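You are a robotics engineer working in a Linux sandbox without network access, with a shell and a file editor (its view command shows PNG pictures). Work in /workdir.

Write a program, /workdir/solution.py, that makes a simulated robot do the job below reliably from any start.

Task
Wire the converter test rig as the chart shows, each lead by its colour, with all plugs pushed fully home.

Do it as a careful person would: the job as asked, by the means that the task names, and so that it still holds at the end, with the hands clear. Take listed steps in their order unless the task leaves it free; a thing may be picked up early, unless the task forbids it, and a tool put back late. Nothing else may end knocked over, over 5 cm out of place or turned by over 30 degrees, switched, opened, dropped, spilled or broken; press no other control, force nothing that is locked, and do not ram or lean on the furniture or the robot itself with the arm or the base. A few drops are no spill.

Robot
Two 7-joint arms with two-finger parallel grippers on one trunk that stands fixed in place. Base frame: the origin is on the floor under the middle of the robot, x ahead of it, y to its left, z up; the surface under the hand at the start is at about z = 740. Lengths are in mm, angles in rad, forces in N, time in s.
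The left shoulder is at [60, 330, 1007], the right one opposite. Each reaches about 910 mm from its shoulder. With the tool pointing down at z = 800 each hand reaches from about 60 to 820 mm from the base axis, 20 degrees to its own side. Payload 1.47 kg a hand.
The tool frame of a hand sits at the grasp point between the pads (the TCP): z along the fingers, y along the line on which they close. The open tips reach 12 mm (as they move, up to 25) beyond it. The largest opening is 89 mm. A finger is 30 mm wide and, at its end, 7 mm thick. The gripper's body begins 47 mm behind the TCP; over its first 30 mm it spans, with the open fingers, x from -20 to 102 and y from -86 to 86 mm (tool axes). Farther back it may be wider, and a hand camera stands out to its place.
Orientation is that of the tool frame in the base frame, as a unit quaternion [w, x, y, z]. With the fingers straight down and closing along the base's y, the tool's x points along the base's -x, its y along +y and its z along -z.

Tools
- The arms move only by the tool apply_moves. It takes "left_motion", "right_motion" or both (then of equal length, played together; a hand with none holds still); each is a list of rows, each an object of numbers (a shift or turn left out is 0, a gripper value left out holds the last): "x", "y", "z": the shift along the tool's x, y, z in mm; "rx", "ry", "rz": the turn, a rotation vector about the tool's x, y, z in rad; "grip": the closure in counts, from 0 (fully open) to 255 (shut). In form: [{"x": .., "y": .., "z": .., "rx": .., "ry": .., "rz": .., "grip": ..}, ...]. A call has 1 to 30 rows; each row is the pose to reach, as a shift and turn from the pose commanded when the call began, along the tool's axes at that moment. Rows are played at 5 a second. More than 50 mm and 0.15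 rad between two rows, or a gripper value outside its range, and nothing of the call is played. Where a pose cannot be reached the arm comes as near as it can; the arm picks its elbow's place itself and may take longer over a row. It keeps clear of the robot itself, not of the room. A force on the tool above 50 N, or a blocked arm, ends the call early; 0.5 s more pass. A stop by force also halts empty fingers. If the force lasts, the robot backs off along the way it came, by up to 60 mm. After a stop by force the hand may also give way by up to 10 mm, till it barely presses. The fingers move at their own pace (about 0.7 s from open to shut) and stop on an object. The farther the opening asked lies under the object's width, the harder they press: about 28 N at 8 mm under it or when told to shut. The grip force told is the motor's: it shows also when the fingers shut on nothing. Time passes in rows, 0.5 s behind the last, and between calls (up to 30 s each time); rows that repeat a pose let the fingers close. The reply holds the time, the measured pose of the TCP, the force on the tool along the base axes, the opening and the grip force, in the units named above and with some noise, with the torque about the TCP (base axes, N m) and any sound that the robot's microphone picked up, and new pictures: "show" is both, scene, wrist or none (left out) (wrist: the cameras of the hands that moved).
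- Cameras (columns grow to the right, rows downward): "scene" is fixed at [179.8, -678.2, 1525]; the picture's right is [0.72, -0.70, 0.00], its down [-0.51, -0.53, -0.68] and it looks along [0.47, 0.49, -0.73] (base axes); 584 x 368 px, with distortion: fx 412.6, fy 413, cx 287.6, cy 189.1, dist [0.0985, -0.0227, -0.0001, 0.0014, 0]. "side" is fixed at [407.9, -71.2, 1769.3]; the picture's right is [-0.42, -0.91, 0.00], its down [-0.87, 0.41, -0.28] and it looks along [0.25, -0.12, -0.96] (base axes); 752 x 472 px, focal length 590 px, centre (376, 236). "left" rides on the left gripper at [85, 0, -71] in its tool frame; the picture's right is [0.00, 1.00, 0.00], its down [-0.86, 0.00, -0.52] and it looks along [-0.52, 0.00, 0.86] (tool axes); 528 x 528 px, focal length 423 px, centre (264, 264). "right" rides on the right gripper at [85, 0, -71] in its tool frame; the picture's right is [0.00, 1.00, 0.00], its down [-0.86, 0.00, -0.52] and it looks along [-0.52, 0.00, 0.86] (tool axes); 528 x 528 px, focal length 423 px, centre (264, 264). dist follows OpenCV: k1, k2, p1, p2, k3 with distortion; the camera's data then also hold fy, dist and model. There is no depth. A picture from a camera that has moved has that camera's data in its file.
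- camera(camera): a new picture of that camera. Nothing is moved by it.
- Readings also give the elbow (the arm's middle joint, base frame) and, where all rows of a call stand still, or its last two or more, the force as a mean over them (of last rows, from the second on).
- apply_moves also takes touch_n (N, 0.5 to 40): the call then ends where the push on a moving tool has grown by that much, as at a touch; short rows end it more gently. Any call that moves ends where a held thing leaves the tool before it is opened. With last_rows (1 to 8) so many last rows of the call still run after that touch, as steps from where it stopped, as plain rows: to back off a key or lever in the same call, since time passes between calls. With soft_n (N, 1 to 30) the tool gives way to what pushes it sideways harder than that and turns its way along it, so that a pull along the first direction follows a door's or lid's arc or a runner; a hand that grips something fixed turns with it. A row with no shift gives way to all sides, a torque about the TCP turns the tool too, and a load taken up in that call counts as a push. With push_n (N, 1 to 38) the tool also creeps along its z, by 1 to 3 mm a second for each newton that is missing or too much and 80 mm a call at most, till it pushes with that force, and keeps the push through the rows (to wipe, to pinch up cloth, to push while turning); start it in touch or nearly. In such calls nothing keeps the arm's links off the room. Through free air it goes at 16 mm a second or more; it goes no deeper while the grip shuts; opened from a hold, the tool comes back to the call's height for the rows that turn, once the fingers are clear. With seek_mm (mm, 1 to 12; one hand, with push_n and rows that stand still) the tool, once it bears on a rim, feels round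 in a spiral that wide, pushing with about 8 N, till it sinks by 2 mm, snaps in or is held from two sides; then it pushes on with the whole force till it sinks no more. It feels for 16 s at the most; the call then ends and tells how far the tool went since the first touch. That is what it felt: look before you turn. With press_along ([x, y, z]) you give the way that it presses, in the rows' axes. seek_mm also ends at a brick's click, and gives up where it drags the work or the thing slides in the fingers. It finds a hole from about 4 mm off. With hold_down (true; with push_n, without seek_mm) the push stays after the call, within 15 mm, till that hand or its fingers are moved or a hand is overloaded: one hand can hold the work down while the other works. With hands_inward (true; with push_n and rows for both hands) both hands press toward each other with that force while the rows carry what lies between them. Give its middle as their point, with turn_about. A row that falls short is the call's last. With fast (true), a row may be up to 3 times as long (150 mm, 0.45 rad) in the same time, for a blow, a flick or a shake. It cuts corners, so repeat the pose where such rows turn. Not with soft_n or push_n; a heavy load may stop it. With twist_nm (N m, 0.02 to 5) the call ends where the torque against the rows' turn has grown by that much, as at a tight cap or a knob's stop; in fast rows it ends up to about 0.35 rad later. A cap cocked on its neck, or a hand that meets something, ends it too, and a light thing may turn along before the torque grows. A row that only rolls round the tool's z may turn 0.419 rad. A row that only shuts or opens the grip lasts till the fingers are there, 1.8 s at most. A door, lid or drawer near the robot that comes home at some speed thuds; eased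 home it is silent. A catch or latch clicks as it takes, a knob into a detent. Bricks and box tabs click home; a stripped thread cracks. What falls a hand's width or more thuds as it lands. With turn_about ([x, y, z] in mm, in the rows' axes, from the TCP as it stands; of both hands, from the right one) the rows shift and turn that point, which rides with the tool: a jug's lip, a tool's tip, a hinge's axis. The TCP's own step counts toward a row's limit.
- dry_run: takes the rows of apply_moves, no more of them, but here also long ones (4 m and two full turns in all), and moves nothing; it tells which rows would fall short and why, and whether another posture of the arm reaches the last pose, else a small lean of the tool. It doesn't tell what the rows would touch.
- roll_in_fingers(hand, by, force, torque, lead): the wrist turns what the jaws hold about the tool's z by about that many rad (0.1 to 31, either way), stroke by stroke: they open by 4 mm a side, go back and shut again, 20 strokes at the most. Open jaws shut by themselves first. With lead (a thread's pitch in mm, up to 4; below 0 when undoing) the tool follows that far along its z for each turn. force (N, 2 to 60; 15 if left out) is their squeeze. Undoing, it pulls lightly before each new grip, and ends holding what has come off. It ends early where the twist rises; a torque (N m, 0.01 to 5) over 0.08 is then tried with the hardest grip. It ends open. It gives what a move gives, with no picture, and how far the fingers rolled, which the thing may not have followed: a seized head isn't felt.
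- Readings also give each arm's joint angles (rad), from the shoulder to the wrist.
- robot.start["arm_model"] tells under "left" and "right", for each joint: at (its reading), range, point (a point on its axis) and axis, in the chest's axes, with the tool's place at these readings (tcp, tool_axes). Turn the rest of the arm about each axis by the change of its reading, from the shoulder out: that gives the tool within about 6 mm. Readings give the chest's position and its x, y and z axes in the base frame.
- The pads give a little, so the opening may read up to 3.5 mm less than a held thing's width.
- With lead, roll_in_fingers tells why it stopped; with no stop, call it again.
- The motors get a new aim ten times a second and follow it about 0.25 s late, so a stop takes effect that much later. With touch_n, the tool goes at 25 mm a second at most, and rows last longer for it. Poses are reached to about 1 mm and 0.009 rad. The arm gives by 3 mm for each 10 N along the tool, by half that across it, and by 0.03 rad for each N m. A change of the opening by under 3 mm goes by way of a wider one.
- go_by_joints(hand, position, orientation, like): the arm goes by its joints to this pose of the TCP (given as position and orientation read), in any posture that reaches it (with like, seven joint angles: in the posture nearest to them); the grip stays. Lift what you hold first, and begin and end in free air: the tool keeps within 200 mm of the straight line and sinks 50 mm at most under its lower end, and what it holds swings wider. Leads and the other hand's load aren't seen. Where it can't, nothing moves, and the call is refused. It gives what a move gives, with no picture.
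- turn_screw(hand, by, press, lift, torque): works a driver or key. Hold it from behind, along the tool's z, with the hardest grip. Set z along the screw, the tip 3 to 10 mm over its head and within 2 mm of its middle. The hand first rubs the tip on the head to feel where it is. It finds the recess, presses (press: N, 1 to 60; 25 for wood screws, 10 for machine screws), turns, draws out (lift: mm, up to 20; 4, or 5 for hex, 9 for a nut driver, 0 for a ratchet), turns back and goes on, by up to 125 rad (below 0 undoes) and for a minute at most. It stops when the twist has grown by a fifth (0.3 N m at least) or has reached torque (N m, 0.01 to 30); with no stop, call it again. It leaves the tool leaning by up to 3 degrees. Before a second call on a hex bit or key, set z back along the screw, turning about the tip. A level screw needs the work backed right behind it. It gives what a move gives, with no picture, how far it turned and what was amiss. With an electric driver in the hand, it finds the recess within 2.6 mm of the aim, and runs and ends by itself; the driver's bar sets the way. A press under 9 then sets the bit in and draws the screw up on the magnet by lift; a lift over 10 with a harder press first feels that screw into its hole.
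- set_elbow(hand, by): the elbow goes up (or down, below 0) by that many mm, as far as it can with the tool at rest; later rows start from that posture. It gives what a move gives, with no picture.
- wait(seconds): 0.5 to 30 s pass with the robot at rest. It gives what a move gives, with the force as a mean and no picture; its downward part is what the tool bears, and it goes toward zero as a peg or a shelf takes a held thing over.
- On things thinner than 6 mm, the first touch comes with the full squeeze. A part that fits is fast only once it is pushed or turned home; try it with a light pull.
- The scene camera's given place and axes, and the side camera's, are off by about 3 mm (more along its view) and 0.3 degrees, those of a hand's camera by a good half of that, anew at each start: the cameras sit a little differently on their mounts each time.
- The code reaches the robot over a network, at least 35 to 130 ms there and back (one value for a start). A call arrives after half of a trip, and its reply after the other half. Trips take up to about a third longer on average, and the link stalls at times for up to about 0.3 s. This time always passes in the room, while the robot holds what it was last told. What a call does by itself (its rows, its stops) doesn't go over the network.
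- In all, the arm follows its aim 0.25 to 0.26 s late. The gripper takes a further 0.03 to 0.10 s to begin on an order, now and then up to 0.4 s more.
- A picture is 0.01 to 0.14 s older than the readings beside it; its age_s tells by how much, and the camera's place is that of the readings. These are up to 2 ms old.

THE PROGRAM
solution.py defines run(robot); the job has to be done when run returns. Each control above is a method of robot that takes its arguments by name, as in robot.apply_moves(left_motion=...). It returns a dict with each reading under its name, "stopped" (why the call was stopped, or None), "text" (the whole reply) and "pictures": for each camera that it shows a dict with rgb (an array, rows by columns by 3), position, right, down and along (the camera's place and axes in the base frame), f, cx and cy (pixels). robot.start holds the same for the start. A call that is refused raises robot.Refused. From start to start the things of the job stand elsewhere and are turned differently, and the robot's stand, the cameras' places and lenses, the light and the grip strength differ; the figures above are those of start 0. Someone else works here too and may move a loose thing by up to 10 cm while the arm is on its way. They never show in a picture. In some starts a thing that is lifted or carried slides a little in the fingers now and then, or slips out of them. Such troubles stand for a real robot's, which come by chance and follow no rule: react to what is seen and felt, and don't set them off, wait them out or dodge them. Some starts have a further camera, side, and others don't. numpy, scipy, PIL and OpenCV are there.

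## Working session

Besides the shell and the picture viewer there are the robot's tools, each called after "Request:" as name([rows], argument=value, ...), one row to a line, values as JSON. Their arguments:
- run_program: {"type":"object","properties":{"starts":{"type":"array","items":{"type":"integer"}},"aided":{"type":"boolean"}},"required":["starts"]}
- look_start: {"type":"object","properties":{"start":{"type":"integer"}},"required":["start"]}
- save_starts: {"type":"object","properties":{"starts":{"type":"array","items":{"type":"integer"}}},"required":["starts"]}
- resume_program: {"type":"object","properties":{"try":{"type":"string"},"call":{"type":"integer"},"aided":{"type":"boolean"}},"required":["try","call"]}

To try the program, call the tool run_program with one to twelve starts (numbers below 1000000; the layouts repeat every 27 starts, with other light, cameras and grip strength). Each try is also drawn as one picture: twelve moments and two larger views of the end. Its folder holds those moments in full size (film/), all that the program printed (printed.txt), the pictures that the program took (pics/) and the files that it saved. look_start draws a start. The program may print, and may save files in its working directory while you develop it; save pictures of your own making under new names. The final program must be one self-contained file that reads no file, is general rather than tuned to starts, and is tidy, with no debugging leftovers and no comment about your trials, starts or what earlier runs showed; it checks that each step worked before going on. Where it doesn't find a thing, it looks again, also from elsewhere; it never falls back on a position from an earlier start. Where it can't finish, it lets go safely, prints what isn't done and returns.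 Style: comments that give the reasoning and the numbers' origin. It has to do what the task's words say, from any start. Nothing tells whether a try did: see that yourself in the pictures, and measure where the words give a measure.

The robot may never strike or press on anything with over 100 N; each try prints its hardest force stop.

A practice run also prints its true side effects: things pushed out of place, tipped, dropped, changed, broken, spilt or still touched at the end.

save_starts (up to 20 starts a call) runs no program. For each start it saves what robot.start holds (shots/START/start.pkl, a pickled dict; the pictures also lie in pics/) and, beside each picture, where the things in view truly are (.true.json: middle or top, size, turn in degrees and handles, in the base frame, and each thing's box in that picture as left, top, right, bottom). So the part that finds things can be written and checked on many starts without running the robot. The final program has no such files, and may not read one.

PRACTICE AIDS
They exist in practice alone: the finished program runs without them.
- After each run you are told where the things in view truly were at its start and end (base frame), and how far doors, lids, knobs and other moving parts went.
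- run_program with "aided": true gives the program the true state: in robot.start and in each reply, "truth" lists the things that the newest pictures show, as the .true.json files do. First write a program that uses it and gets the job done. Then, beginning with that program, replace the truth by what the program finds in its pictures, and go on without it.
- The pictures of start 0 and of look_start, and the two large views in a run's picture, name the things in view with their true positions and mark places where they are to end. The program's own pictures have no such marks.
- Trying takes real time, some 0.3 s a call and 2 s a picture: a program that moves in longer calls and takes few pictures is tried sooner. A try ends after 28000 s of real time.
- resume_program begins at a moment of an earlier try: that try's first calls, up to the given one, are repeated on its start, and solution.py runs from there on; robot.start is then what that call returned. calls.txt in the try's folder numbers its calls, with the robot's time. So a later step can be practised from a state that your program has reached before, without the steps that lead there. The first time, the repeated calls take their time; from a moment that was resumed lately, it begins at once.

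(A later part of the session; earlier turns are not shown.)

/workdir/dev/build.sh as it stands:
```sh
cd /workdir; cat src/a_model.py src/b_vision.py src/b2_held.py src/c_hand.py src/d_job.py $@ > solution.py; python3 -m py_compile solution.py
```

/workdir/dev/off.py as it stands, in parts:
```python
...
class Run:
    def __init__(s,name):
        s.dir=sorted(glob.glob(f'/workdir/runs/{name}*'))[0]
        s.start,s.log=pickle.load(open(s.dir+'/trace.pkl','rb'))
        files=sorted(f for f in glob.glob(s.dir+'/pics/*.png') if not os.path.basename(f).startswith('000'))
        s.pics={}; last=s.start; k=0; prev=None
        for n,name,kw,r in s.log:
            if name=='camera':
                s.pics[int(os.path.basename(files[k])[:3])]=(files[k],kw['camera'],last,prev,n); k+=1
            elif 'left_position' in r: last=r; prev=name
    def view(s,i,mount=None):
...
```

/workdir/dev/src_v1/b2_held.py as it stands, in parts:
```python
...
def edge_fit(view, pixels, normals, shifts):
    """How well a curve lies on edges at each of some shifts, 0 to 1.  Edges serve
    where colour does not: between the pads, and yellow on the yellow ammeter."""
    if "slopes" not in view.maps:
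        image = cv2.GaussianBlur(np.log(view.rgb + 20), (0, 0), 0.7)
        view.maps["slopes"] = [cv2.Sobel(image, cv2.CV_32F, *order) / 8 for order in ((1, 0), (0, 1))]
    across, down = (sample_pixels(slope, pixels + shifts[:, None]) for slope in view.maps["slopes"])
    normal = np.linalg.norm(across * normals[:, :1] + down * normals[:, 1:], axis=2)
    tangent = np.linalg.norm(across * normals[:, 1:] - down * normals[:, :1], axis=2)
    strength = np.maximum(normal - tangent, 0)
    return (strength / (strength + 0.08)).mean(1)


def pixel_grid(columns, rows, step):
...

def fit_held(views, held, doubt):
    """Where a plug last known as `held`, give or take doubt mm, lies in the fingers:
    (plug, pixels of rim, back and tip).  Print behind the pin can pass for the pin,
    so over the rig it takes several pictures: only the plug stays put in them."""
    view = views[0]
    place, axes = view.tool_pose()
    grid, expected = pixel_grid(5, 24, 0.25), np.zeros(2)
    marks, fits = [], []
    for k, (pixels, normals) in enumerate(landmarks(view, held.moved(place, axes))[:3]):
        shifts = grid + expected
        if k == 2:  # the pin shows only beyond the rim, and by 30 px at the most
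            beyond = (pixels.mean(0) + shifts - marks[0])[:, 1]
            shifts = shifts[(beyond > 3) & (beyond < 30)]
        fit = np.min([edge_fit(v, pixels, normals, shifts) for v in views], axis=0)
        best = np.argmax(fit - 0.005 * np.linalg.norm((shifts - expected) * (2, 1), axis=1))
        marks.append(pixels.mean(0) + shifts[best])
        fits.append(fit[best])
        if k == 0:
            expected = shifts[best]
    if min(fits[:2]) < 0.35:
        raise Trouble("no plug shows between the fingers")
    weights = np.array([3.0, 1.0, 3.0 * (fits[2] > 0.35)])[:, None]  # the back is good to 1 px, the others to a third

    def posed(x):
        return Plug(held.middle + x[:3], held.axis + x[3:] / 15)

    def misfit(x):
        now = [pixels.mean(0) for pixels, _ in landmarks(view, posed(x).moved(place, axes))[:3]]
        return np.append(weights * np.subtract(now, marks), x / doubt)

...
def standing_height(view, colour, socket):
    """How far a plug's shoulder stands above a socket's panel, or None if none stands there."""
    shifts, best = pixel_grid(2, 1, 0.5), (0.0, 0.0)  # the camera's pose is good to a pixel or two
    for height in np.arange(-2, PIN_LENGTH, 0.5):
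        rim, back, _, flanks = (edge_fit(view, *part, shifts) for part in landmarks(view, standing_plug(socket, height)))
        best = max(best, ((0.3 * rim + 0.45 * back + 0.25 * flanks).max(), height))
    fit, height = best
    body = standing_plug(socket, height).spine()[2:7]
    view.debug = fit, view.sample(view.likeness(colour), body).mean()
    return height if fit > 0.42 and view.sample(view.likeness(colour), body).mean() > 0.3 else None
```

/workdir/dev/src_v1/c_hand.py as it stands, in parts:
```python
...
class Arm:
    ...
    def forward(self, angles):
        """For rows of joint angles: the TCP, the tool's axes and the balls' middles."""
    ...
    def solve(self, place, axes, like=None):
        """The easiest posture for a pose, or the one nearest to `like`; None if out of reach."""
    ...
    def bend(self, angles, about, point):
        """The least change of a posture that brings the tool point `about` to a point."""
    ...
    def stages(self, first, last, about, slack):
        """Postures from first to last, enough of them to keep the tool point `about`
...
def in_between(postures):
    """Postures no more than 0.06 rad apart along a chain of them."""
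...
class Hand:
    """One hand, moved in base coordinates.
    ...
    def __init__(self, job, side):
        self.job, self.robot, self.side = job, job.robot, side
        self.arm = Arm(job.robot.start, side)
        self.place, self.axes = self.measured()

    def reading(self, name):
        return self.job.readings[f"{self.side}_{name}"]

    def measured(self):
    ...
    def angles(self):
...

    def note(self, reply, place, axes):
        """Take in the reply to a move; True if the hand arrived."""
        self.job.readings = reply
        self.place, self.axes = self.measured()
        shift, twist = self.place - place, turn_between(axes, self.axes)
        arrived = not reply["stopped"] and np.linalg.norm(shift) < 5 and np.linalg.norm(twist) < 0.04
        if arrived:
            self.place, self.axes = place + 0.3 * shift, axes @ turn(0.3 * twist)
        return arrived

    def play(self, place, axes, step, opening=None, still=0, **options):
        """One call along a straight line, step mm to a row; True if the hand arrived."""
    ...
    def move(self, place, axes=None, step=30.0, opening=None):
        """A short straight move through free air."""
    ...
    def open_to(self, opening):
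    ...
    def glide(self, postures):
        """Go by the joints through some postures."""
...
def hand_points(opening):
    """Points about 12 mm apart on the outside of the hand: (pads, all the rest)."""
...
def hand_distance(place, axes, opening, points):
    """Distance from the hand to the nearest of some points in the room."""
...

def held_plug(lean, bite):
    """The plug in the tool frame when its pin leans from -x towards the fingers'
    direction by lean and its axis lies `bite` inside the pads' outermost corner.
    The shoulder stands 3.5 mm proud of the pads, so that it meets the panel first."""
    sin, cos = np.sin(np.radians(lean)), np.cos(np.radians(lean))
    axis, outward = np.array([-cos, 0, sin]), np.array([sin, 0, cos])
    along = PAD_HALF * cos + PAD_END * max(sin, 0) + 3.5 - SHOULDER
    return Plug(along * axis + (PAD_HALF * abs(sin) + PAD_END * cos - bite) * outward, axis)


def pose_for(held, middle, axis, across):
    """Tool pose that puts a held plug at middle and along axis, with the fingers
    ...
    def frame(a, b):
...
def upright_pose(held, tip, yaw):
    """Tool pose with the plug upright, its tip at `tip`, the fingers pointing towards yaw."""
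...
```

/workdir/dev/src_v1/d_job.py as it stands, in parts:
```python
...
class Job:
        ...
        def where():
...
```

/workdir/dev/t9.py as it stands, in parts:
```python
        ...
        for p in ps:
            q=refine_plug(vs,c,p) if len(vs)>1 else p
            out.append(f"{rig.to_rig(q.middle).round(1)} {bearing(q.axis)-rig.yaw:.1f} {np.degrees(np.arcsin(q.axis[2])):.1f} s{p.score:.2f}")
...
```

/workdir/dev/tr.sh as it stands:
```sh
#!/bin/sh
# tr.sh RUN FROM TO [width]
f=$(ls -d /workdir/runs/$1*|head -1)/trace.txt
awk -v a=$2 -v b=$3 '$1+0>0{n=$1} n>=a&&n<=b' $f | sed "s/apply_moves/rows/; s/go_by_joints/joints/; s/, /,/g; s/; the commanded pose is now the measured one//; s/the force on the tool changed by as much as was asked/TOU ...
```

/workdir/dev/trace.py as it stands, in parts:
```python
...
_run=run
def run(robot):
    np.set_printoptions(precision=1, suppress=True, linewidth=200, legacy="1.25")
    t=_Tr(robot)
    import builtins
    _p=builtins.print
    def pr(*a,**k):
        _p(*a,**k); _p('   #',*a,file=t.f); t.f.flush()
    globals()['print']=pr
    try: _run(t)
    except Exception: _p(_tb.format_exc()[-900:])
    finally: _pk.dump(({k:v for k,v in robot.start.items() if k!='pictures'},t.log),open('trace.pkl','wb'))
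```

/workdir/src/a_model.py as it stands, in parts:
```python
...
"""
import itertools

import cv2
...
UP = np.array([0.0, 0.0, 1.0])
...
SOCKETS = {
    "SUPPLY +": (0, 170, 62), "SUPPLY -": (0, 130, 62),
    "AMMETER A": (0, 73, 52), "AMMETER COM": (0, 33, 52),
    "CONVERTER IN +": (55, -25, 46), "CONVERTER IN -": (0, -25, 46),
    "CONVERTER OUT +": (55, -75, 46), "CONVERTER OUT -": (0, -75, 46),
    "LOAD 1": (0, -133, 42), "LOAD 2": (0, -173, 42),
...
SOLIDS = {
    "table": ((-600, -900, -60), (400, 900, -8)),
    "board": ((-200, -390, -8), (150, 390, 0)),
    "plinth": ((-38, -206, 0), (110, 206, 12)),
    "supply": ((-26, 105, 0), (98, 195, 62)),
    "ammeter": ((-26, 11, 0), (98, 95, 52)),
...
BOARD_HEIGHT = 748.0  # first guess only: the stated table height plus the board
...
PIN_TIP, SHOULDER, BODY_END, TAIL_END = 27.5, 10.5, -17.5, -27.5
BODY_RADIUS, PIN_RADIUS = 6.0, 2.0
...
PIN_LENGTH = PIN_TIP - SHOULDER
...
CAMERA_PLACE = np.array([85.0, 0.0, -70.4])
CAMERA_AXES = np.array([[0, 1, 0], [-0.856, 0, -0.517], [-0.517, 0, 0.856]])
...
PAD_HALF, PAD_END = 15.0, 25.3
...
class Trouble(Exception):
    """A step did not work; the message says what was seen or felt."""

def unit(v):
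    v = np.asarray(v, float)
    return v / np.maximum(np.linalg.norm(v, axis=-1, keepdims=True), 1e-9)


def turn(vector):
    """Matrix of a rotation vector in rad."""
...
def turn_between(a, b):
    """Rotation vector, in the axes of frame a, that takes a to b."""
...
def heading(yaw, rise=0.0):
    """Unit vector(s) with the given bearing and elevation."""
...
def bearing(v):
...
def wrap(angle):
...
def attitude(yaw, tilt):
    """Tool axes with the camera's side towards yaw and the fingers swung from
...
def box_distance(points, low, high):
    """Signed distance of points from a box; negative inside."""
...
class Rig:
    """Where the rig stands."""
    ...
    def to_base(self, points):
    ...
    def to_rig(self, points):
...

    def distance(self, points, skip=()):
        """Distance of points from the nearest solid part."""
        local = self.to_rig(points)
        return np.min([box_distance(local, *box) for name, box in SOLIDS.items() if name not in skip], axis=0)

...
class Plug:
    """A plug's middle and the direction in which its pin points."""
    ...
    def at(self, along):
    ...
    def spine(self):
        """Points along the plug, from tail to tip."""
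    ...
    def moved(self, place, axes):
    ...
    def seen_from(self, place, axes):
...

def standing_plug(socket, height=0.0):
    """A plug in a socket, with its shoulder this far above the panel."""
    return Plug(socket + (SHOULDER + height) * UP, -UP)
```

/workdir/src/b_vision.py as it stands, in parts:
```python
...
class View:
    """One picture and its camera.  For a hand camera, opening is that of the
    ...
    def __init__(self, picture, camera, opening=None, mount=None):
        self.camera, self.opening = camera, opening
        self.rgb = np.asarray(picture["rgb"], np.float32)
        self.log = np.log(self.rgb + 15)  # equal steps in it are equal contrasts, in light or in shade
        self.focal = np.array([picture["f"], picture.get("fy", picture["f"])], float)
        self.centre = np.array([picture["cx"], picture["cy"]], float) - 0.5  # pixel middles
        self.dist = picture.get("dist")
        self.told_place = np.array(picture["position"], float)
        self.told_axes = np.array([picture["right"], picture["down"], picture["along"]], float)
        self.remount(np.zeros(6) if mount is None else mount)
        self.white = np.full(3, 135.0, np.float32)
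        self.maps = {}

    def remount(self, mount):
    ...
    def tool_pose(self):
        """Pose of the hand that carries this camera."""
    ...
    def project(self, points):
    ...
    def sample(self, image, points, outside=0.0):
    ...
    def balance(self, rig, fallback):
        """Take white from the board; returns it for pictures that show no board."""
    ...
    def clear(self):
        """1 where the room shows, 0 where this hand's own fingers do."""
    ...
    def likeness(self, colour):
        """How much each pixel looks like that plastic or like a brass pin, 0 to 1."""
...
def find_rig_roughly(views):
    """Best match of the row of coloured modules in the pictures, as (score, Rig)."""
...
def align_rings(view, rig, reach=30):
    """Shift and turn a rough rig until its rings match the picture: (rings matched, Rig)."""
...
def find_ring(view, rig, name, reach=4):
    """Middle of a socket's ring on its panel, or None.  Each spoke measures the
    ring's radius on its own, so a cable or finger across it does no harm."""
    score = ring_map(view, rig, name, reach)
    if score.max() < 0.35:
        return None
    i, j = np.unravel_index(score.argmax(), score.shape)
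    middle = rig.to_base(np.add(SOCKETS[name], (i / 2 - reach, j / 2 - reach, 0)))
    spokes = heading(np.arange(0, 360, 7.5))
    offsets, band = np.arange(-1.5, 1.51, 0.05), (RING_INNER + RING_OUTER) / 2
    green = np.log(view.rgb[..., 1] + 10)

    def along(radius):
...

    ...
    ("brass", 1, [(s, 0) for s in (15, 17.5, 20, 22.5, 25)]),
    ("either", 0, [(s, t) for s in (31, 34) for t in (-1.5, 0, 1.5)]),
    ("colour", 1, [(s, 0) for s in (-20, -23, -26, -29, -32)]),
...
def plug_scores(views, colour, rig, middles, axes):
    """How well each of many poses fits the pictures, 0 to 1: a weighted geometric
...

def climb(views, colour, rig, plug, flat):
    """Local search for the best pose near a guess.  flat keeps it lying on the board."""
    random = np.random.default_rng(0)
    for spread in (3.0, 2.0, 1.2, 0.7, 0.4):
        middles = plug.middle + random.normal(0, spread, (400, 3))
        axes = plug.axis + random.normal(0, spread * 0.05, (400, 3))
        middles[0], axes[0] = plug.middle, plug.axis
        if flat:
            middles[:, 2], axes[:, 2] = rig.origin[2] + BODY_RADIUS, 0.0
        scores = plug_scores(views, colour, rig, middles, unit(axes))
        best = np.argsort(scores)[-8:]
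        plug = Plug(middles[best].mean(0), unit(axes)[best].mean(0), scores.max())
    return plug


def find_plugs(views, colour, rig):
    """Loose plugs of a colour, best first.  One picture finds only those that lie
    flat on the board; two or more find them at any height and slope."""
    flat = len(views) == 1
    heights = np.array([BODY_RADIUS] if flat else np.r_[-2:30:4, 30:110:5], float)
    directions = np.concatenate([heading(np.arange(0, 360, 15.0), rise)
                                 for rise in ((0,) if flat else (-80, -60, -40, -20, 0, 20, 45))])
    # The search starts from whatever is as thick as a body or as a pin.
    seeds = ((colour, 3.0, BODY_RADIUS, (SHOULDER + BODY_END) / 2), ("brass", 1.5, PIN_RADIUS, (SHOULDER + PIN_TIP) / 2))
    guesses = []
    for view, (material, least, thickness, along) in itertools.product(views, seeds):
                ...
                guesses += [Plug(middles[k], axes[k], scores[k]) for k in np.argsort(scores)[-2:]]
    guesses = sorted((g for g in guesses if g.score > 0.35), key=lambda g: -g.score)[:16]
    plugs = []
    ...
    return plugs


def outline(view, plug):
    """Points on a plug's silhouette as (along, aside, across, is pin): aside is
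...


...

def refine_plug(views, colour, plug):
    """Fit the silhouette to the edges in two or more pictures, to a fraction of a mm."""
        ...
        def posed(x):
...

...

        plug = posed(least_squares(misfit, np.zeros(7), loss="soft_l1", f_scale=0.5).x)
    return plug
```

```bash
cd /workdir && python3 - <<'EOF'
p='src/b_vision.py'; s=open(p).read()
a=s.index('def climb'); b=s.index('def find_plugs')
s=s[:a]+'''def climb(views, colour, rig, plug, flat):
    """Local search for the best pose near a guess.  flat keeps it lying on the board or table."""
    random = np.random.default_rng(0)
    if flat:
        plug = laid_flat(plug, views, rig)
    for spread in (3.0, 2.0, 1.2, 0.7, 0.4):
        free = np.array([1, 1, not flat])
        middles = plug.middle + random.normal(0, spread, (400, 3)) * free
        axes = unit(plug.axis + random.normal(0, spread * 0.05, (400, 3)) * free)
        middles[0], axes[0] = plug.middle, plug.axis
        scores = plug_scores(views, colour, rig, middles, axes)
        best = np.argsort(scores)[-8:]
        plug = Plug(middles[best].mean(0), axes[best].mean(0), scores.max())
    return plug


def laid_flat(plug, views, rig):
    """The pose flat on the board or table that looks most like a given one."""
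    eye = np.mean([view.place for view in views], axis=0)
    level = rig.floor(plug.middle) + BODY_RADIUS
    middle, ahead = (eye + (p - eye) * (level - eye[2]) / (p[2] - eye[2]) for p in (plug.middle, plug.at(10)))
    return Plug(middle, ahead - middle, plug.score)


'''+s[b:]
a=s.index('    guesses = sorted((g for g in guesses'); b=s.index('def outline(')
s=s[:a]+'''    guesses = distinct([g for g in guesses if g.score > 0.35], views[0], 3)[:12]
    lying = [climb(views, colour, rig, g, True) for g in guesses]
    raised = [] if flat else [climb(views, colour, rig, g, False) for g in guesses]
    for plug in raised:
        plug.score -= 0.03  # the score hardly tells depth; where both fit, the plug lies flat
    return distinct([p for p in lying + raised if p.score > 0.75], views[0], 8)


def distinct(plugs, view, apart):
    """The best of each group of plugs whose middles look less than so many mm apart."""
    kept = []
    for plug in sorted(plugs, key=lambda p: -p.score):
        sight = unit(plug.middle - view.place)
        if all(np.linalg.norm(np.cross(p.middle - plug.middle, sight)) > apart for p in kept):
            kept.append(plug)
    return kept


'''+s[b:]
s=s.replace('''        plug = posed(least_squares(misfit, np.zeros(7), loss="soft_l1", f_scale=0.5).x)
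    return plug
''','''        plug = posed(least_squares(misfit, np.zeros(7), loss="soft_l1", f_scale=0.5).x)
    # The fit is good to 2 degrees of slope and 1.5 mm of depth; within that, the plug rests.
    slope = abs(plug.axis[2])
    gap = plug.middle[2] - rig.floor(plug.middle) - BODY_RADIUS - slope * np.where(plug.axis[2] < 0, SHOULDER, -BODY_END)
    if gap < 1.2 and slope < 0.07:
        return laid_flat(plug, views, rig)
    sight = unit(plug.middle - np.mean([view.place for view in views], axis=0))
    return Plug(plug.middle - sight * gap / sight[2], plug.axis, plug.score) if gap < 1.2 else plug
''')
s=s.replace("def refine_plug(views, colour, plug):","def refine_plug(views, colour, rig, plug):")
open(p,'w').write(s)
p='src/a_model.py'; s=open(p).read()
s=s.replace('''    def distance(self, points, skip=()):''','''    def floor(self, point):
        """Height of the board under a point, or of the table beside the board."""
        low, high = SOLIDS["board"]
        local = self.to_rig(point)[:2]
        return self.origin[2] + (high if (local > low[:2]).all() and (local < high[:2]).all() else low)[2]

    def distance(self, points, skip=()):''')
open(p,'w').write(s)
EOF
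sh dev/build.sh; cd dev; sed -i 's/refine_plug(vs,c,p)/refine_plug(vs,c,rig,p)/' t9.py; python3 t9.py
```

```text
(34, 36) yellow 0.7s [-104.7  109.3    6. ] 90.3 0.0 s1.00 | [-144.7  109.5    6. ] 90.5 0.0 s1.00 | [-144.6  102.5    6. ] -89.5 0.0 s0.89 | [-144.4   93.7    6. ] -90.8 0.0 s0.87 | [-116.9   76.5   59.3] -91.5 6.4 s0.81
(69, 71) yellow 0.9s [-118.6   85.9    6. ] 130.9 0.0 s0.99 | [-109.3   75.6    9.2] -48.7 -3.6 s0.91 | [-102.7   68.2    8.4] -47.0 -0.2 s0.82
(75, 77) yellow 0.6s [-118.5   85.9    6. ] 131.3 0.0 s1.00 | [-114.1   81.4    6. ] -47.7 0.0 s0.87 | [-94.8  58.9   7.9] -44.7 -2.6 s0.76
(111, 113) green 0.3s [-104.  -239.9    6. ] -179.7 0.0 s1.00 | [-104.  -279.8    6. ] -179.6 0.0 s1.00
(145, 147) green 0.5s [ -96.1 -279.5    6. ] -148.1 0.0 s1.00 | [ -63.5 -167.7    7.2] 85.0 -6.7 s0.96
(150, 153) green 0.2s [ -95.7 -279.3    6. ] -148.2 0.0 s1.00
(198, 200) black 0.7s [-123.6  324.8    6. ] -179.6 0.0 s0.96 | [-123.7  364.5    6. ] -179.9 0.0 s0.95
(233, 235) black 0.6s [-127.8  312.     6. ] 148.9 0.0 s0.95 | [-101.6  294.3    6. ] -27.9 0.0 s0.80
(233, 235) red 0.3s [-104.5  240.4    6. ] -179.8 0.0 s1.00 | [-104.4  280.     6. ] -179.7 0.0 s1.00
(27,) black 0.1s [-122.4  363.1    6. ] 179.3 0.0 s0.98 | [-124.   323.4    6. ] -180.2 0.0 s0.97
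(27,) red 0.1s [-104.1  279.2    6. ] -178.5 0.0 s1.00 | [-105.   239.2    6. ] -178.7 0.0 s1.00
(40, 42) yellow 0.7s [-104.8  108.2    6. ] 90.1 0.0 s1.00 | [-144.5  108.2    6. ] 90.2 0.0 s1.00 | [-144.6  100.6    6. ] -90.1 0.0 s0.92 | [-104.8  100.3    6. ] -89.7 0.0 s0.90 | [-104.7   83.8    6. ] -89.7 0.0 s0.81
(76, 79) yellow 0.8s [-142.2   77.3    6. ] 156.2 0.0 s1.00 | [-98.9  79.    6. ] 49.3 0.0 s0.97 | [-107.6   69.5   11.2] -127.8 -29.9 s0.92 | [-112.9   63.2   14.3] -121.7 -52.6 s0.84 | [-80.9  50.4   6. ] -19.2 0.0 s0.76
(26,) black 0.2s [-123.5  363.     6. ] 179.8 0.0 s0.99 | [-123.   323.4    6. ] 179.5 0.0 s0.97
```

```bash
cd /workdir && python3 - <<'EOF'
p='src/b_vision.py'; s=open(p).read()
a=s.index('def distinct'); b=s.index('def outline(')
s=s[:a]+'''def distinct(plugs, view):
    """The best of each group of plugs that overlap in a picture."""
    kept = []
    for plug in sorted(plugs, key=lambda p: -p.score):
        sights = unit(plug.spine()[3:7] - view.place)[:, None]
        if all(np.linalg.norm(np.cross(p.spine() - view.place, sights), axis=2).min() > BODY_RADIUS for p in kept):
            kept.append(plug)
    return kept


'''+s[b:]
s=s.replace("guesses = distinct([g for g in guesses if g.score > 0.35], views[0], 3)[:12]","guesses = sorted((g for g in guesses if g.score > 0.35), key=lambda g: -g.score)[:16]")
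s=s.replace("views[0], 8)","views[0])")
s=s.replace('''("either", 0, [(s, t) for s in (31, 34) for t in (-1.5, 0, 1.5)]),''','''("either", 0, [(s, 0) for s in (30.5, 32, 34, 36)]),''')
open(p,'w').write(s)
EOF
sh dev/build.sh; cd dev; python3 t9.py
```

```text
(34, 36) yellow 0.8s [-104.7  109.3    6. ] 90.3 0.0 s1.00 | [-144.7  109.5    6. ] 90.5 0.0 s1.00
(69, 71) yellow 1.0s [-118.6   85.9    6. ] 130.9 0.0 s0.99
(75, 77) yellow 0.7s [-118.5   85.9    6. ] 131.3 0.0 s1.00
(111, 113) green 0.7s [-104.  -239.9    6. ] -179.7 0.0 s1.00 | [-104.  -279.8    6. ] -179.6 0.0 s1.00
(145, 147) green 0.8s [ -96.1 -279.5    6. ] -148.1 0.0 s1.00 | [ -63.5 -167.7    7.2] 85.0 -6.7 s0.96
(150, 153) green 0.4s [ -95.7 -279.3    6. ] -148.1 0.0 s1.00
(198, 200) black 0.9s [-123.6  324.8    6. ] -179.6 0.0 s0.96 | [-123.7  364.5    6. ] -179.9 0.0 s0.95
(233, 235) black 0.8s [-127.8  311.9    6. ] 148.9 0.0 s0.95
(233, 235) red 0.7s [-104.5  240.4    6. ] -179.8 0.0 s1.00 | [-104.4  280.     6. ] -179.7 0.0 s1.00
(27,) black 0.1s [-122.3  363.     6. ] 179.3 0.0 s0.98 | [-124.   323.4    6. ] -180.2 0.0 s0.97
(27,) red 0.2s [-104.1  279.2    6. ] -178.5 0.0 s1.00 | [-105.   239.1    6. ] -178.9 0.0 s1.00
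(40, 42) yellow 0.8s [-104.8  108.2    6. ] 90.1 0.0 s1.00 | [-144.5  108.2    6. ] 90.2 0.0 s1.00
(76, 79) yellow 0.8s [-142.2   77.3    6. ] 156.2 0.0 s1.00 | [-98.9  79.    6. ] 49.3 0.0 s0.97
(26,) black 0.2s [-123.5  363.     6. ] 179.8 0.0 s0.99 | [-123.4  323.4    6. ] 179.5 0.0 s0.97
```

```bash
cd /workdir && ls -la src && sh dev/build.sh && cd dev && python3 t9.py | cut -c1-150 | sed -n '1p;7p'; cd ..; sh dev/tr.sh 010_start0 40 75 210
```

```text
total 80
drwxr-xr-x 2 agent agent  4096 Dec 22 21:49 .
drwxr-xr-x 9 agent agent  4096 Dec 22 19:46 ..
-rw-r--r-- 1 agent agent  7654 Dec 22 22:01 a_model.py
-rw-r--r-- 1 agent agent  5104 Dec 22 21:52 b2_held.py
-rw-r--r-- 1 agent agent 23561 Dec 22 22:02 b_vision.py
-rw-r--r-- 1 agent agent 12068 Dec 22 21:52 c_hand.py
-rw-r--r-- 1 agent agent 16720 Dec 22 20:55 d_job.py
(34, 36) yellow 0.8s [-104.7  109.3    6. ] 90.3 0.0 s1.00 | [-144.7  109.5    6. ] 90.5 0.0 s1.00
(198, 200) black 0.9s [-123.6  324.8    6. ] -179.6 0.0 s0.96 | [-123.7  364.5    6. ] -179.9 0.0 s0.95
40 joints R n=0 t=55.3 p=[594,-152,860] q=[0.49,0.39,0.01,2.45,0.51,-0.64,0.52] e=1254 w=12.3 F=[0.1,0.2,-0.1]
41 joints R n=0 t=56.7 p=[603,-170,878] q=[0.52,0.67,-0.0,2.4,0.52,-1.24,-0.04] e=1205 w=12.3 F=[-0.2,0.3,-0.3]
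42 joints R n=0 t=57.7 p=[662,-169,878] q=[0.45,0.74,-0.0,2.2,0.47,-1.12,-0.09] e=1189 w=12.3 F=[-0.2,0.7,0.8]
43 camera right
   #    ring [0.3 0.3 0. ] width 12.3
44 rows R n=3 t=58.9 p=[662,-170,846] q=[0.45,0.84,-0.0,2.16,0.45,-1.17,-0.06] e=1163 w=12.3 F=[-0.7,0.1,-0.1]
45 camera right
46 rows R n=6 t=61.4 p=[662,-170,839] q=[0.45,0.86,-0.01,2.14,0.46,-1.18,-0.06] e=1160 w=12.3 F=[0.7,-1.3,0.3]
   #    touch False [-0.1 -0.5 -3.8]
47 camera right
48 rows R n=17 t=65.1 p=[662,-170,824] q=[0.45,0.92,-0.01,2.11,0.46,-1.21,-0.05] e=1145 w=12.3 F=[-0.2,-2.0,1.9] {'stopped': "stopped in row 15 (right hand): TOUCH; the commanded pose now lies on the row's line
   #    push True [  1.   -0.8 -17.8] snap [-0.2,-2.0,1.9]
49 camera right
50 rows R n=2 t=67.0 p=[662,-169,823] q=[0.45,0.91,-0.01,2.12,0.45,-1.2,-0.04] e=1142 w=24.4 F=[-0.2,0.2,0.2]
51 rows R n=3 t=68.2 p=[619,-171,835] q=[0.47,0.83,0.02,2.28,0.48,-1.28,-0.03] e=1167 w=24.4 F=[0.2,-0.5,0.3]
52 camera right
53 rows R n=3 t=69.4 p=[590,-172,867] q=[0.48,0.7,0.04,2.42,0.52,-1.3,-0.04] e=1196 w=24.4 F=[0.4,-0.5,0.8]
54 joints R n=0 t=71.3 p=[543,-120,912] q=[0.44,0.07,0.06,2.6,0.27,-0.35,0.04] e=1297 w=24.4 F=[0.8,-0.2,0.2]
55 joints R n=0 t=73.1 p=[496,-66,958] q=[0.46,-0.07,0.1,2.27,-0.05,0.6,0.14] e=1304 w=24.4 F=[0.2,1.4,-0.4]
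56 rows R n=2 t=74.6 p=[496,-66,958] q=[0.46,-0.07,0.1,2.27,-0.05,0.6,0.14] e=1301 w=88.8 F=[-0.7,0.5,-0.8]
57 camera right
58 joints R n=0 t=76.5 p=[535,-146,958] q=[0.37,-0.07,-0.01,2.27,0.05,0.6,-0.13] e=1302 w=88.8 F=[-0.1,0.1,-0.3]
59 camera right
   # yellow CONVERTER IN + [(array([-119. ,  85.6,   6.1]),131,0.02,0.99)]
60 joints R n=0 t=79.2 p=[546,-153,847] q=[0.27,0.39,-0.02,1.88,0.3,1.03,0.92] e=1259 w=88.8 F=[-0.4,-0.4,0.5]
61 rows R n=2 t=80.7 p=[547,-153,847] q=[0.27,0.39,-0.02,1.87,0.3,1.03,0.92] e=1257 w=25.7 F=[0.5,0.3,-0.8]
62 camera right
63 rows R n=2 t=82.5 p=[605,-104,848] q=[0.3,0.61,0.0,1.52,0.28,1.14,1.0] e=1217 w=25.7 F=[-0.3,-0.5,-0.8]
64 camera right
   #    study [-118.9   85.9    5.2] 131.7 -1.3 1.0
65 rows R n=3 t=84.0 p=[575,-129,799] q=[0.31,0.56,-0.01,1.77,0.28,0.94,0.95] e=1226 w=25.7 F=[-0.6,0.5,0.0]
66 rows R n=4 t=85.4 p=[575,-127,782] q=[0.31,0.59,-0.01,1.77,0.28,0.91,0.95] e=1220 w=25.7 F=[0.3,0.4,0.2]
67 rows R n=7 t=87.3 p=[574,-128,776] q=[0.31,0.6,-0.01,1.78,0.29,0.89,0.94] e=1221 w=25.7 F=[0.5,-0.8,0.9] {'stopped': "stopped in row 7 (right hand): TOUCH; the commanded pose now lies on the row's line,as fa
   #    touch True [-0.6 -0.1 -0.9] 0.7
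68 rows R n=1 t=88.0 p=[575,-128,777] q=[0.31,0.6,-0.01,1.77,0.29,0.9,0.94] e=1221 w=25.7 F=[0.0,0.3,0.3]
69 rows R n=2 t=89.2 p=[575,-128,777] q=[0.31,0.6,-0.01,1.77,0.29,0.9,0.94] e=1221 w=12.3 F=[0.5,-0.4,0.7]
   #    width 12.3 held [-8.6 -0.6 26.1] 15.1 planned [-7.6  0.  25.9]
70 camera right
71 rows R n=3 t=90.4 p=[575,-130,816] q=[0.31,0.53,-0.01,1.76,0.27,0.98,0.96] e=1230 w=12.3 F=[-0.2,0.7,0.4]
72 camera right
   #    carry right 3.8 yaw 20 5 room 26 [-0.   0.8 -0.   2.  -0.4 -1.   0.1]
73 joints R n=0 t=92.2 p=[586,-163,835] q=[0.26,0.34,0.04,2.06,0.09,0.58,0.72] e=1268 w=12.3 F=[1.0,-0.1,0.8]
74 joints R n=0 t=93.8 p=[593,-197,852] q=[0.18,0.23,0.06,2.4,-0.04,-0.05,0.42] e=1280 w=12.3 F=[-0.4,-0.3,-0.5]
75 joints R n=0 t=95.5 p=[600,-238,862] q=[0.0,0.42,0.02,2.54,-0.35,-0.81,0.26] e=1256 w=12.3 F=[-0.3,-0.6,-0.4]
```

```bash
cd /workdir && rm src/d_job.py && cat > src/d_cell.py <<'EOF'


# ---------------------------------------------------------------------------
# Getting about and looking
# ---------------------------------------------------------------------------
# The pads stand 7 mm off a plug on either side, or 3 mm where it has close neighbours.
OPENING, NARROW_OPENING, WIDE_OPENING = 26.0, 18.0, 89.0
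PADS, HULL = hand_points(OPENING)
# The cable of a lead that is plugged in arches up to 200 mm over the rig.
LOOPS = ((-60, -260, 0), (150, 260, 240))


class Cell:
    """The robot and what it knows of the room.  One hand works while the other is parked."""

    def __init__(self, robot):
        self.robot, self.readings = robot, robot.start
        self.hands = {side: Hand(self, side) for side in ("left", "right")}
        self.active, self.rig = None, None
        self.mounts = {side: np.zeros(6) for side in self.hands}
        self.whites = {side: np.full(3, 135.0, np.float32) for side in self.hands}
        self.sightings = []  # (view, sockets in the rig frame, their pixels)
        self.plugged = {}  # socket: colour of the plug in it

    def standing_points(self):
        """Points along the plugs that stand in their sockets."""
        points = [self.rig.socket(name) + h * UP for name in self.plugged for h in range(0, 45, 6)]
        return np.array(points).reshape(-1, 3)

    def clearance(self, place, axes):
        """Room round the hand; the pads alone may touch the board or a panel."""
        return min(self.rig.distance(place + HULL @ axes.T).min(),
                   hand_distance(place, axes, OPENING, self.standing_points()) - BODY_RADIUS)

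    def pad_clearance(self, place, axes):
        return self.rig.distance(place + PADS @ axes.T).min()

    def arm_clearance(self, arm, postures):
        return (self.rig.distance(arm.forward(postures)[2]) - arm.BALLS[:, 2]).min()

    def reach(self, hand, place, axes):
        """A posture for a pose that keeps the arm off the table, or None."""
        for _, posture in hand.arm.postures(place, axes):
            if not self.rig or self.arm_clearance(hand.arm, posture) > 10:
                return posture
        return None

    def room_along(self, hand, postures):
        """The least room that arm, hand and held plug have along a chain of postures."""
        postures = in_between(postures)
        room = [self.arm_clearance(hand.arm, postures) + 5]
        for place, axes in zip(*hand.arm.forward(postures)[:2]):
            room += [self.clearance(place, axes), self.pad_clearance(place, axes)]
            if hand.held:
                spine = hand.held.moved(place, axes).spine()
                apart = np.linalg.norm(spine[:, None] - self.standing_points(), axis=2).min(initial=np.inf)
                room += [self.rig.distance(spine).min() - BODY_RADIUS, apart - 2 * BODY_RADIUS]
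        return min(room)

    def route(self, hand, goals):
        """Postures that lead through the goals, or None if there is no free way: straight
        to the first goal if that leaves room, else over the lowest arch that does."""
        arm, first = hand.arm, hand.angles()
        if not self.rig:
            return goals
        about = hand.held.middle if hand.held else np.zeros(3)
        tcp, tool, _ = arm.forward([first, goals[0]])
        ends = tcp + tool @ about
        at_start = self.room_along(hand, [first, first])
        wanted = min(15.0, at_start - 2, self.room_along(hand, goals + goals[-1:]) - 2)
        room, best = -np.inf, None
        for level in ends[:, 2].min() + np.array([0, 40, 80, 130, 190]):
            corners = [first] + [arm.bend(q, about, np.append(p[:2], level))
                                 for q, p in zip((first, goals[0]), ends) if p[2] < level - 5] + goals[:1]
            slack = 15 if hand.held else 40  # a held plug has a cable to drag
            postures = [q for a, b in zip(corners, corners[1:]) for q in arm.stages(a, b, about, slack)] + goals[1:]
            room, best = max((room, best), (self.room_along(hand, [first] + postures), postures), key=lambda r: r[0])
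            if room >= wanted:
                break
        return best if room > min(3.0, at_start - 1) else None

    def travel(self, hand, place, axes, opening):
        """A long move.  The fingers make it at the narrower of their two openings."""
        if self.active not in (None, hand):
            self.park(self.active)
        posture = self.reach(hand, place, axes)
        postures = None if posture is None else self.route(hand, [posture])
        if postures is None:
            raise Trouble(f"the {hand.side} hand has no free way to {np.round(place)}")
        self.active = hand
        if not hand.held and hand.reading("width") > opening + 3:
            hand.open_to(opening)
        hand.glide(postures)
        if not hand.held and hand.reading("width") < opening - 3:
            hand.open_to(opening)

    def park(self, hand):
        """Ahead of its own shoulder and outward, a hand is out of the other's way and high over the table."""
        place = hand.arm.shoulder + (340, np.sign(hand.arm.shoulder[1]) * 130, 30)
        self.travel(hand, place, attitude(bearing(place - hand.arm.shoulder), 0), hand.reading("width"))
        self.active = None

    def hands_for(self, point):
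        """Both hands, the handier first.  A change of hands is worth 150 mm of reach."""
        return sorted(self.hands.values(),
                      key=lambda hand: np.linalg.norm(point - hand.arm.shoulder) - 150 * (hand is self.active))

    def snap(self, hand):
        picture = self.robot.camera(camera=hand.side)["pictures"][hand.side]
        view = View(picture, hand.side, hand.reading("width"), self.mounts[hand.side])
        if self.rig:
            self.whites[hand.side] = view.balance(self.rig, self.whites[hand.side])
        return view

    def look(self, target, distance, hands=None, aside=0.0, swing=0.0, tilts=(20, 31, 45, 60, 75)):
        """A picture of a point, from the first tilt within reach; at 31 the camera looks
        straight down.  swing turns the hand from the shoulder's line, aside shifts it."""
        for hand, tilt in itertools.product(hands or self.hands_for(target), tilts):
            axes = attitude(bearing(target - hand.arm.shoulder) + swing, tilt)
            sight = unit(axes @ (CAMERA_AXES[2] - 0.1 * CAMERA_AXES[1]))  # above the middle, clear of the fingers
            place = target - distance * sight - axes @ CAMERA_PLACE + aside * axes[:, 1]
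            place[2] = max(place[2], BOARD_HEIGHT + 170)
            among_loops = self.plugged and box_distance(self.rig.to_rig(place), *LOOPS) < 0
            if not among_loops and self.reach(hand, place, axes) is not None:
                self.travel(hand, place, axes, WIDE_OPENING)
                return self.snap(hand)
        raise Trouble(f"no hand can look at {np.round(target)}")

    def locate_rig(self):
        """Find the rig in the fixed cameras, or else by a sweep of the table, then by its rings."""
        for spot in (None, (650, -200), (650, 150), (650, -550), (450, -200)):
            self.rig = None
            with going_on():
                if spot:
                    views = [self.look(np.append(spot, BOARD_HEIGHT), 480)]
                else:
                    views = [View(self.robot.camera(camera=name)["pictures"][name], name)
                             for name in self.robot.start["pictures"] if name not in self.hands]
                score, self.rig = find_rig_roughly(views)
                if score < 0.45:
                    raise Trouble("the rig does not show from here")
                view = self.look(self.rig.to_base((25, 0, 50)), 340, tilts=(31, 45, 60))
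                count, self.rig = align_rings(view, self.rig)
                if count >= 5:
                    self.learn(view)
                    return
        raise Trouble("the rig is nowhere to be seen")

    def learn(self, view):
        """Fit the rig's place and both cameras' mounts to all the rings seen so far."""
        rings = {name: find_ring(view, self.rig, name) for name in SOCKETS}
        rings = {name: middle for name, middle in rings.items() if middle is not None}
        if not rings:
            return
        self.sightings.append((view, [SOCKETS[name] for name in rings], view.project(list(rings.values()))))
        spread = np.tile([1.8] * 3 + [0.003] * 3, 2)  # the stated error of a hand camera's mount

        def misfit(x):
            errors = [x[4:] / spread, [(x[2] - BOARD_HEIGHT) / 10]]
            for seen, sockets, pixels in self.sightings:
                seen.remount(x[4:10] if seen.camera == "left" else x[10:])
                errors.append((seen.project(Rig(x[:3], x[3]).to_base(sockets)) - pixels).ravel() / 0.4)
            return np.concatenate(errors)

        start = np.r_[self.rig.origin, self.rig.yaw, self.mounts["left"], self.mounts["right"]]
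        x = least_squares(misfit, start, loss="soft_l1", x_scale=np.r_[1, 1, 1, 0.3, spread]).x
        self.rig, self.mounts = Rig(x[:3], x[3]), {"left": x[4:10], "right": x[10:]}
        view.remount(self.mounts[view.camera])

    def calibrate(self, hand):
        """Seen from three sides, the rings tell an error of the mount from one of the rig's place."""
        y = 100 if hand.side == "left" else -50
        for distance, swing, tilts in ((200, 20, (70,)), (250, -60, (31, 45, 60)), (250, 60, (20, 31, 45, 60))):
            with going_on():
                self.learn(self.look(self.rig.to_base((0, y, 50)), distance, [hand], swing=swing, tilts=tilts))
EOF
cat > src/e_job.py <<'EOF'


# ---------------------------------------------------------------------------
# The job
# ---------------------------------------------------------------------------
WIRING = {"yellow": ("AMMETER COM", "CONVERTER IN +"), "green": ("LOAD 1", "CONVERTER OUT +"),
          "black": ("SUPPLY -", "CONVERTER IN -"), "red": ("SUPPLY +", "AMMETER A"),
          "blue": ("LOAD 2", "CONVERTER OUT -")}
# Holds as (lean, camera on the pin's side, cost).  Under 10 degrees of lean the level
# hand comes too near the table; over 20 the cable runs into the camera.  The other
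# holds only serve to move a plug to where one of the first can be had.
PLUGGING_HOLDS = ((15, False, 0), (10, False, 1), (20, False, 2))
MOVING_HOLDS = ((15, False, 0), (0, False, 1), (0, True, 2), (20, True, 2), (35, False, 3), (45, True, 4),
                (55, False, 5), (70, True, 6), (75, False, 7), (-20, False, 3), (-40, False, 4))
# Where to look for a plug that is not where it was, in the rig frame.
SEARCH_SPOTS = ([(-100, y, 0) for y in (-320, -160, 0, 160, 320)] + [(40, y, 50) for y in (-110, 110)]
                + [(60, y, 0) for y in (-320, 320)] + [(-250, y, 0) for y in (-300, 0, 300)]
                + [(-60, y, 0) for y in (-480, 480)])
PROBE_FORCE, PUSH_FORCE = 6.0, 18.0  # a pin slides in at 3 N and snaps home at 11 N
PROUD = 2.5  # a picture tells a standing plug's height to 2 mm

Grasp = collections.namedtuple("Grasp", "cost hand held place axes way opening plugging")


class Job(Cell):
    def __init__(self, robot):
        super().__init__(robot)
        self.wiring = WIRING
        self.loose = {colour: [] for colour in WIRING}  # last seen; a score of 0 marks one that may have moved
        self.random = np.random.default_rng(0)
        self.whim = 0.0  # noise on the costs, so that a retry is not a repeat

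    # --- finding plugs ---
    def notice(self, views, wanted=None):
        """Note the loose plugs in some pictures; returns those of the wanted colour."""
        found = {}
        for colour, known in self.loose.items():
            free = 2 - list(self.plugged.values()).count(colour)
            plugs = find_plugs(views, colour, self.rig) if free else []
            found[colour] = [p for p in plugs if p.score > (0.8 if colour == wanted else 0.88)
                             and np.linalg.norm(self.standing_points() - p.middle, axis=1).min(initial=99) > 10]
            others = [k for k in known if all(np.linalg.norm(k.middle - p.middle) > 25 for p in found[colour])]
            self.loose[colour] = (found[colour] + others)[:free]
        return found.get(wanted)

    def disturb(self, colour):
        for plug in self.loose[colour]:
            plug.score = 0.0

    def search(self, colour, name):
        """Loose plugs of a colour: as last seen, else from a look there, else from a look everywhere."""
        if self.loose[colour] and all(plug.score for plug in self.loose[colour]):
            return self.loose[colour]
        targets = [plug.middle for plug in self.loose[colour]]
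        near = targets[0] if targets else self.rig.socket(name)
        targets += sorted(self.rig.to_base(SEARCH_SPOTS), key=lambda spot: np.linalg.norm(spot - near))
        for target in targets:
            with going_on():
                swing = self.whim * self.random.uniform(-8, 8)
                first = self.look(target, 300, aside=-45, swing=swing)
                plugs = self.notice([first, self.look(target, 300, [self.active], 45, swing)], colour)
                if plugs:
                    return plugs
        raise Trouble(f"no loose {colour} plug is to be seen")

    # --- planning ---
    def insertions(self, hand, held, name):
        """Ways to stand a held plug in a socket, best first, as (cost, yaw, posture)."""
        options = []
        for swing in range(-50, 51, 10):
            place, axes = upright_pose(held, self.rig.socket(name) - PIN_LENGTH * UP, self.rig.yaw + swing)
            room = self.clearance(place, axes)
            if room > 4 and hand.arm.solve(place + 60 * UP, axes) is not None:
                for strain, posture in hand.arm.postures(place, axes):
                    under = self.arm_clearance(hand.arm, posture)
                    if under > 10:
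                        cost = max(0, 12 - room) + max(0, 20 - under) / 4 + abs(swing) / 20 + 4 * strain
                        options.append((cost + self.whim * self.random.random(), self.rig.yaw + swing, posture))
        return sorted(options, key=lambda option: option[0])

    def grasps(self, plug, hands, holds):
        """Ways to take a plug that leave the hand room, best first; reach is not yet checked."""
        others = [p.spine() for plugs in self.loose.values() for p in plugs if np.linalg.norm(p.middle - plug.middle) > 8]
        others = np.array(others).reshape(-1, 3)
        level, found = np.cross(UP, plug.axis) + (0, 1e-4, 0), []
        for (lean, flipped, cost), roll in itertools.product(holds, range(0, 360, 20)):
            for bite in (5.3, 4.0):  # the deeper one leaves the pads 0.7 mm over the board
                held = held_plug(lean, bite, flipped)
                place, axes = pose_for(held, plug.middle, plug.axis, turn(plug.axis * np.radians(roll)) @ level)
                if axes[2, 2] < 0.1 and self.pad_clearance(place, axes) > -0.5:
                    break
            else:
                continue
            room = self.clearance(place, axes)
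            if room < 3:
                continue
            # The way out leads square off the plug and upward, in the plane of the pads.
            way = 0.5 * UP - unit(axes[:, 2] - plug.axis * (plug.axis @ axes[:, 2]))
            way = unit(way - axes[:, 1] * (way @ axes[:, 1]))
            crowd, opening = min((extra + 3 * max(0, BODY_RADIUS + 2 - hand_distance(place, axes, width, others)), width)
                                 for extra, width in ((0, OPENING), (1, NARROW_OPENING)))
            total = cost + crowd + 10 * abs(axes[2, 1]) + 2 * (5.3 - bite) + max(0, 8 - room)
            found += [Grasp(total + 2 * (hand is not self.active) + self.whim * self.random.random(),
                            hand, held, place, axes, way, opening, holds is PLUGGING_HOLDS) for hand in hands]
        return sorted(found, key=lambda grasp: grasp.cost)

    def in_reach(self, grasp):
        return all(self.reach(grasp.hand, grasp.place + out * grasp.way, grasp.axes) is not None for out in (0, 80))

    def plugging_grasp(self, plug, hands, name, known):
        """The best grasp from which a plug can go straight into a socket, or None.
        known remembers what each hold costs at the socket."""
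        best = None
        for grasp in self.grasps(plug, hands, PLUGGING_HOLDS):
            if best and grasp.cost > best.cost:
                break
            key = grasp.hand.side, round(grasp.held.axis[2], 2)
            if key not in known:
                known[key] = min((option[0] for option in self.insertions(grasp.hand, grasp.held, name)), default=np.inf)
            if grasp.cost + known[key] < (best.cost if best else np.inf) and self.in_reach(grasp):
                best = grasp._replace(cost=grasp.cost + known[key])
        return best

    def plan(self, plugs, name):
        """The plug to take and the grasp for it.  The plug nearer to the socket goes
        first, as it drags the other the least."""
        plans, known, hands = [], {}, self.hands.values()
        for plug in plugs:
            grasp = (self.plugging_grasp(plug, hands, name, known)
                     or next(filter(self.in_reach, self.grasps(plug, hands, MOVING_HOLDS)), None))
            if grasp:
                distance = np.linalg.norm(plug.middle - self.rig.socket(name))
                plans.append((grasp.cost + distance / 10 + 30 * (not grasp.plugging), plug, grasp))
        if not plans:
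            raise Trouble("the hand finds no room to take the plug")
        return min(plans, key=lambda plan: plan[0])[1:]

    # --- taking and laying down ---
    def study(self, grasp, colour, plug):
        """Measure a plug from two close pictures, taken either side of the way in."""
        hand, aside = grasp.hand, 38 * heading(bearing(grasp.axes[:, 1]))
        for lift in (0, 30, 60):
            places = [grasp.place + 70 * grasp.way + lift * UP + side * aside for side in (1, -1)]
            if all(min(self.clearance(p, grasp.axes), self.pad_clearance(p, grasp.axes)) > 8 for p in places):
                break
        places.sort(key=lambda place: np.linalg.norm(place - hand.arm.shoulder))
        self.travel(hand, places[0], grasp.axes, OPENING)
        views = [self.snap(hand)]
        hand.play(places[1], grasp.axes, 40.0)  # any baseline serves, so falling short does no harm
        views.append(self.snap(hand))
        plugs = self.notice(views, colour)
        if not plugs:
            raise Trouble(f"the {colour} plug is no longer where it was")
        return refine_plug(views, colour, self.rig, min(plugs, key=lambda p: np.linalg.norm(p.middle - plug.middle)))

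    def take(self, colour, name):
        """Find a plug and lift it; True if it is held so that it can go into the socket."""
        plug, grasp = self.plan(self.search(colour, name), name)
        for _ in range(3):
            before = grasp
            plug, grasp = self.plan([self.study(grasp, colour, plug)], name)
            if (grasp.hand is before.hand and np.linalg.norm(grasp.place - before.place) < 25
                    and np.linalg.norm(turn_between(grasp.axes, before.axes)) < 0.45):
                break
        else:
            raise Trouble(f"the {colour} plug looks different each time")
        hand = grasp.hand
        hand.move(grasp.place + 22 * grasp.way, grasp.axes, opening=grasp.opening)
        if hand.feel(grasp.place - hand.place, 3, step=2.5):
            hand.move(hand.place + 0.5 * grasp.way)
        short = (hand.measured()[0] - grasp.place) @ grasp.way
        if short > 4.5:
            raise Trouble(f"the fingers met something {short:.0f} mm short of the {colour} plug")
        width = hand.open_to(0)
        if not hand.grips():
            raise Trouble(f"the fingers shut to {width} mm, not on the {colour} plug")
        # The pads have centred the plug; the picture corrects the rest.
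        view = self.snap(hand)
        held = plug.seen_from(*view.tool_pose())
        hand.held = Plug(held.middle * (1, 0, 1), held.axis * (1, 0, 1))
        self.loose[colour] = [p for p in self.loose[colour] if np.linalg.norm(p.middle - plug.middle) > 15]
        self.disturb(colour)
        # A wider grip has caught a cable as well; a short one holds by the pads' corners only.
        fit = grasp.plugging and width < 2 * BODY_RADIUS + 1.3 and short < 2.5 and fit_held([view], hand.held, 0.7)
        if fit:
            hand.held, hand.marks = fit
        hand.move(hand.place + 40 * grasp.way, step=15)
        return bool(fit)

    def resting_pose(self, hand, spot, yaw):
        """A pose that sets the held plug down at a spot as flat as the hand allows, or None."""
        for rise, side in itertools.product((0, -20, 20, -40, -60), (90, -90)):
            place, axes = pose_for(hand.held, spot + 50 * UP, heading(yaw, rise), heading(yaw + side))
            lowest = min(hand.held.moved(place, axes).spine()[2:, 2].min() - BODY_RADIUS, (place + PADS @ axes.T)[:, 2].min())
            place[2] += spot[2] - lowest
            if axes[2, 2] < 0 and self.clearance(place, axes) > 6 and self.reach(hand, place, axes) is not None:
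                return place, axes
        return None

    def lay_down(self, hand, colour, name):
        """Put the held plug on a free part of the board from which it can go into its socket."""
        here, socket = hand.held.moved(*hand.measured()).middle, self.rig.socket(name)
        ends = [self.rig.socket(n) for n, c in self.plugged.items() if c == colour] + [p.middle for p in self.loose[colour]]
        anchor = ends[0] if ends else socket
        others = np.array([p.middle for plugs in self.loose.values() for p in plugs] + [here])
        spots = self.rig.to_base([(x, y, 0) for x in (-160, -120) for y in range(-360, 361, 30)])
        # The shortest cable is 290 mm long and spends 80 of them on its bend at a standing plug.
        reach = max(210, np.linalg.norm((here - anchor)[:2]))
        spots = [s for s in spots if np.linalg.norm((s - anchor)[:2]) < reach and np.linalg.norm(others - s, axis=1).min() > 50]
        spots.sort(key=lambda spot: np.linalg.norm(spot - here) + np.linalg.norm(spot - socket) + 20 * self.whim * self.random.random())
        choice, known = None, {}
        for spot, swing in itertools.product(spots, (0, -35, 35)):
            yaw = bearing(spot - anchor - 60 * heading(self.rig.yaw)) + swing  # as its cable would have it
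            pose = self.resting_pose(hand, spot, yaw)
            if pose:
                choice = choice or pose
                if self.plugging_grasp(Plug(spot + BODY_RADIUS * UP, heading(yaw)), self.hands.values(), name, known):
                    choice = pose
                    break
        if not choice:
            raise Trouble(f"there is no place to lay the {colour} plug down")
        self.travel(hand, choice[0] + 30 * UP, choice[1], OPENING)
        hand.feel(-34 * UP, 3, step=3)
        self.let_go(hand, colour)
        hand.move(hand.place + 50 * UP, step=15)

    def let_go(self, hand, colour):
        """Open the fingers and remember where the plug was held last."""
        plug = hand.held.moved(*hand.measured())
        self.loose[colour].insert(0, Plug(np.append(plug.middle[:2], self.rig.origin[2]), plug.axis))
        hand.held = None
        hand.open_to(OPENING)

    # --- plugging in ---
    def carry(self, hand, name):
        """Stand the held plug 35 mm over its socket, coming from the front, where no
        cable arches.  Returns the yaw of the fingers."""
        socket, depth = self.rig.socket(name), SOCKETS[name][0]
        options = self.insertions(hand, hand.held, name)
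        options.sort(key=lambda option: option[0] + np.abs(option[2] - hand.angles()).max())
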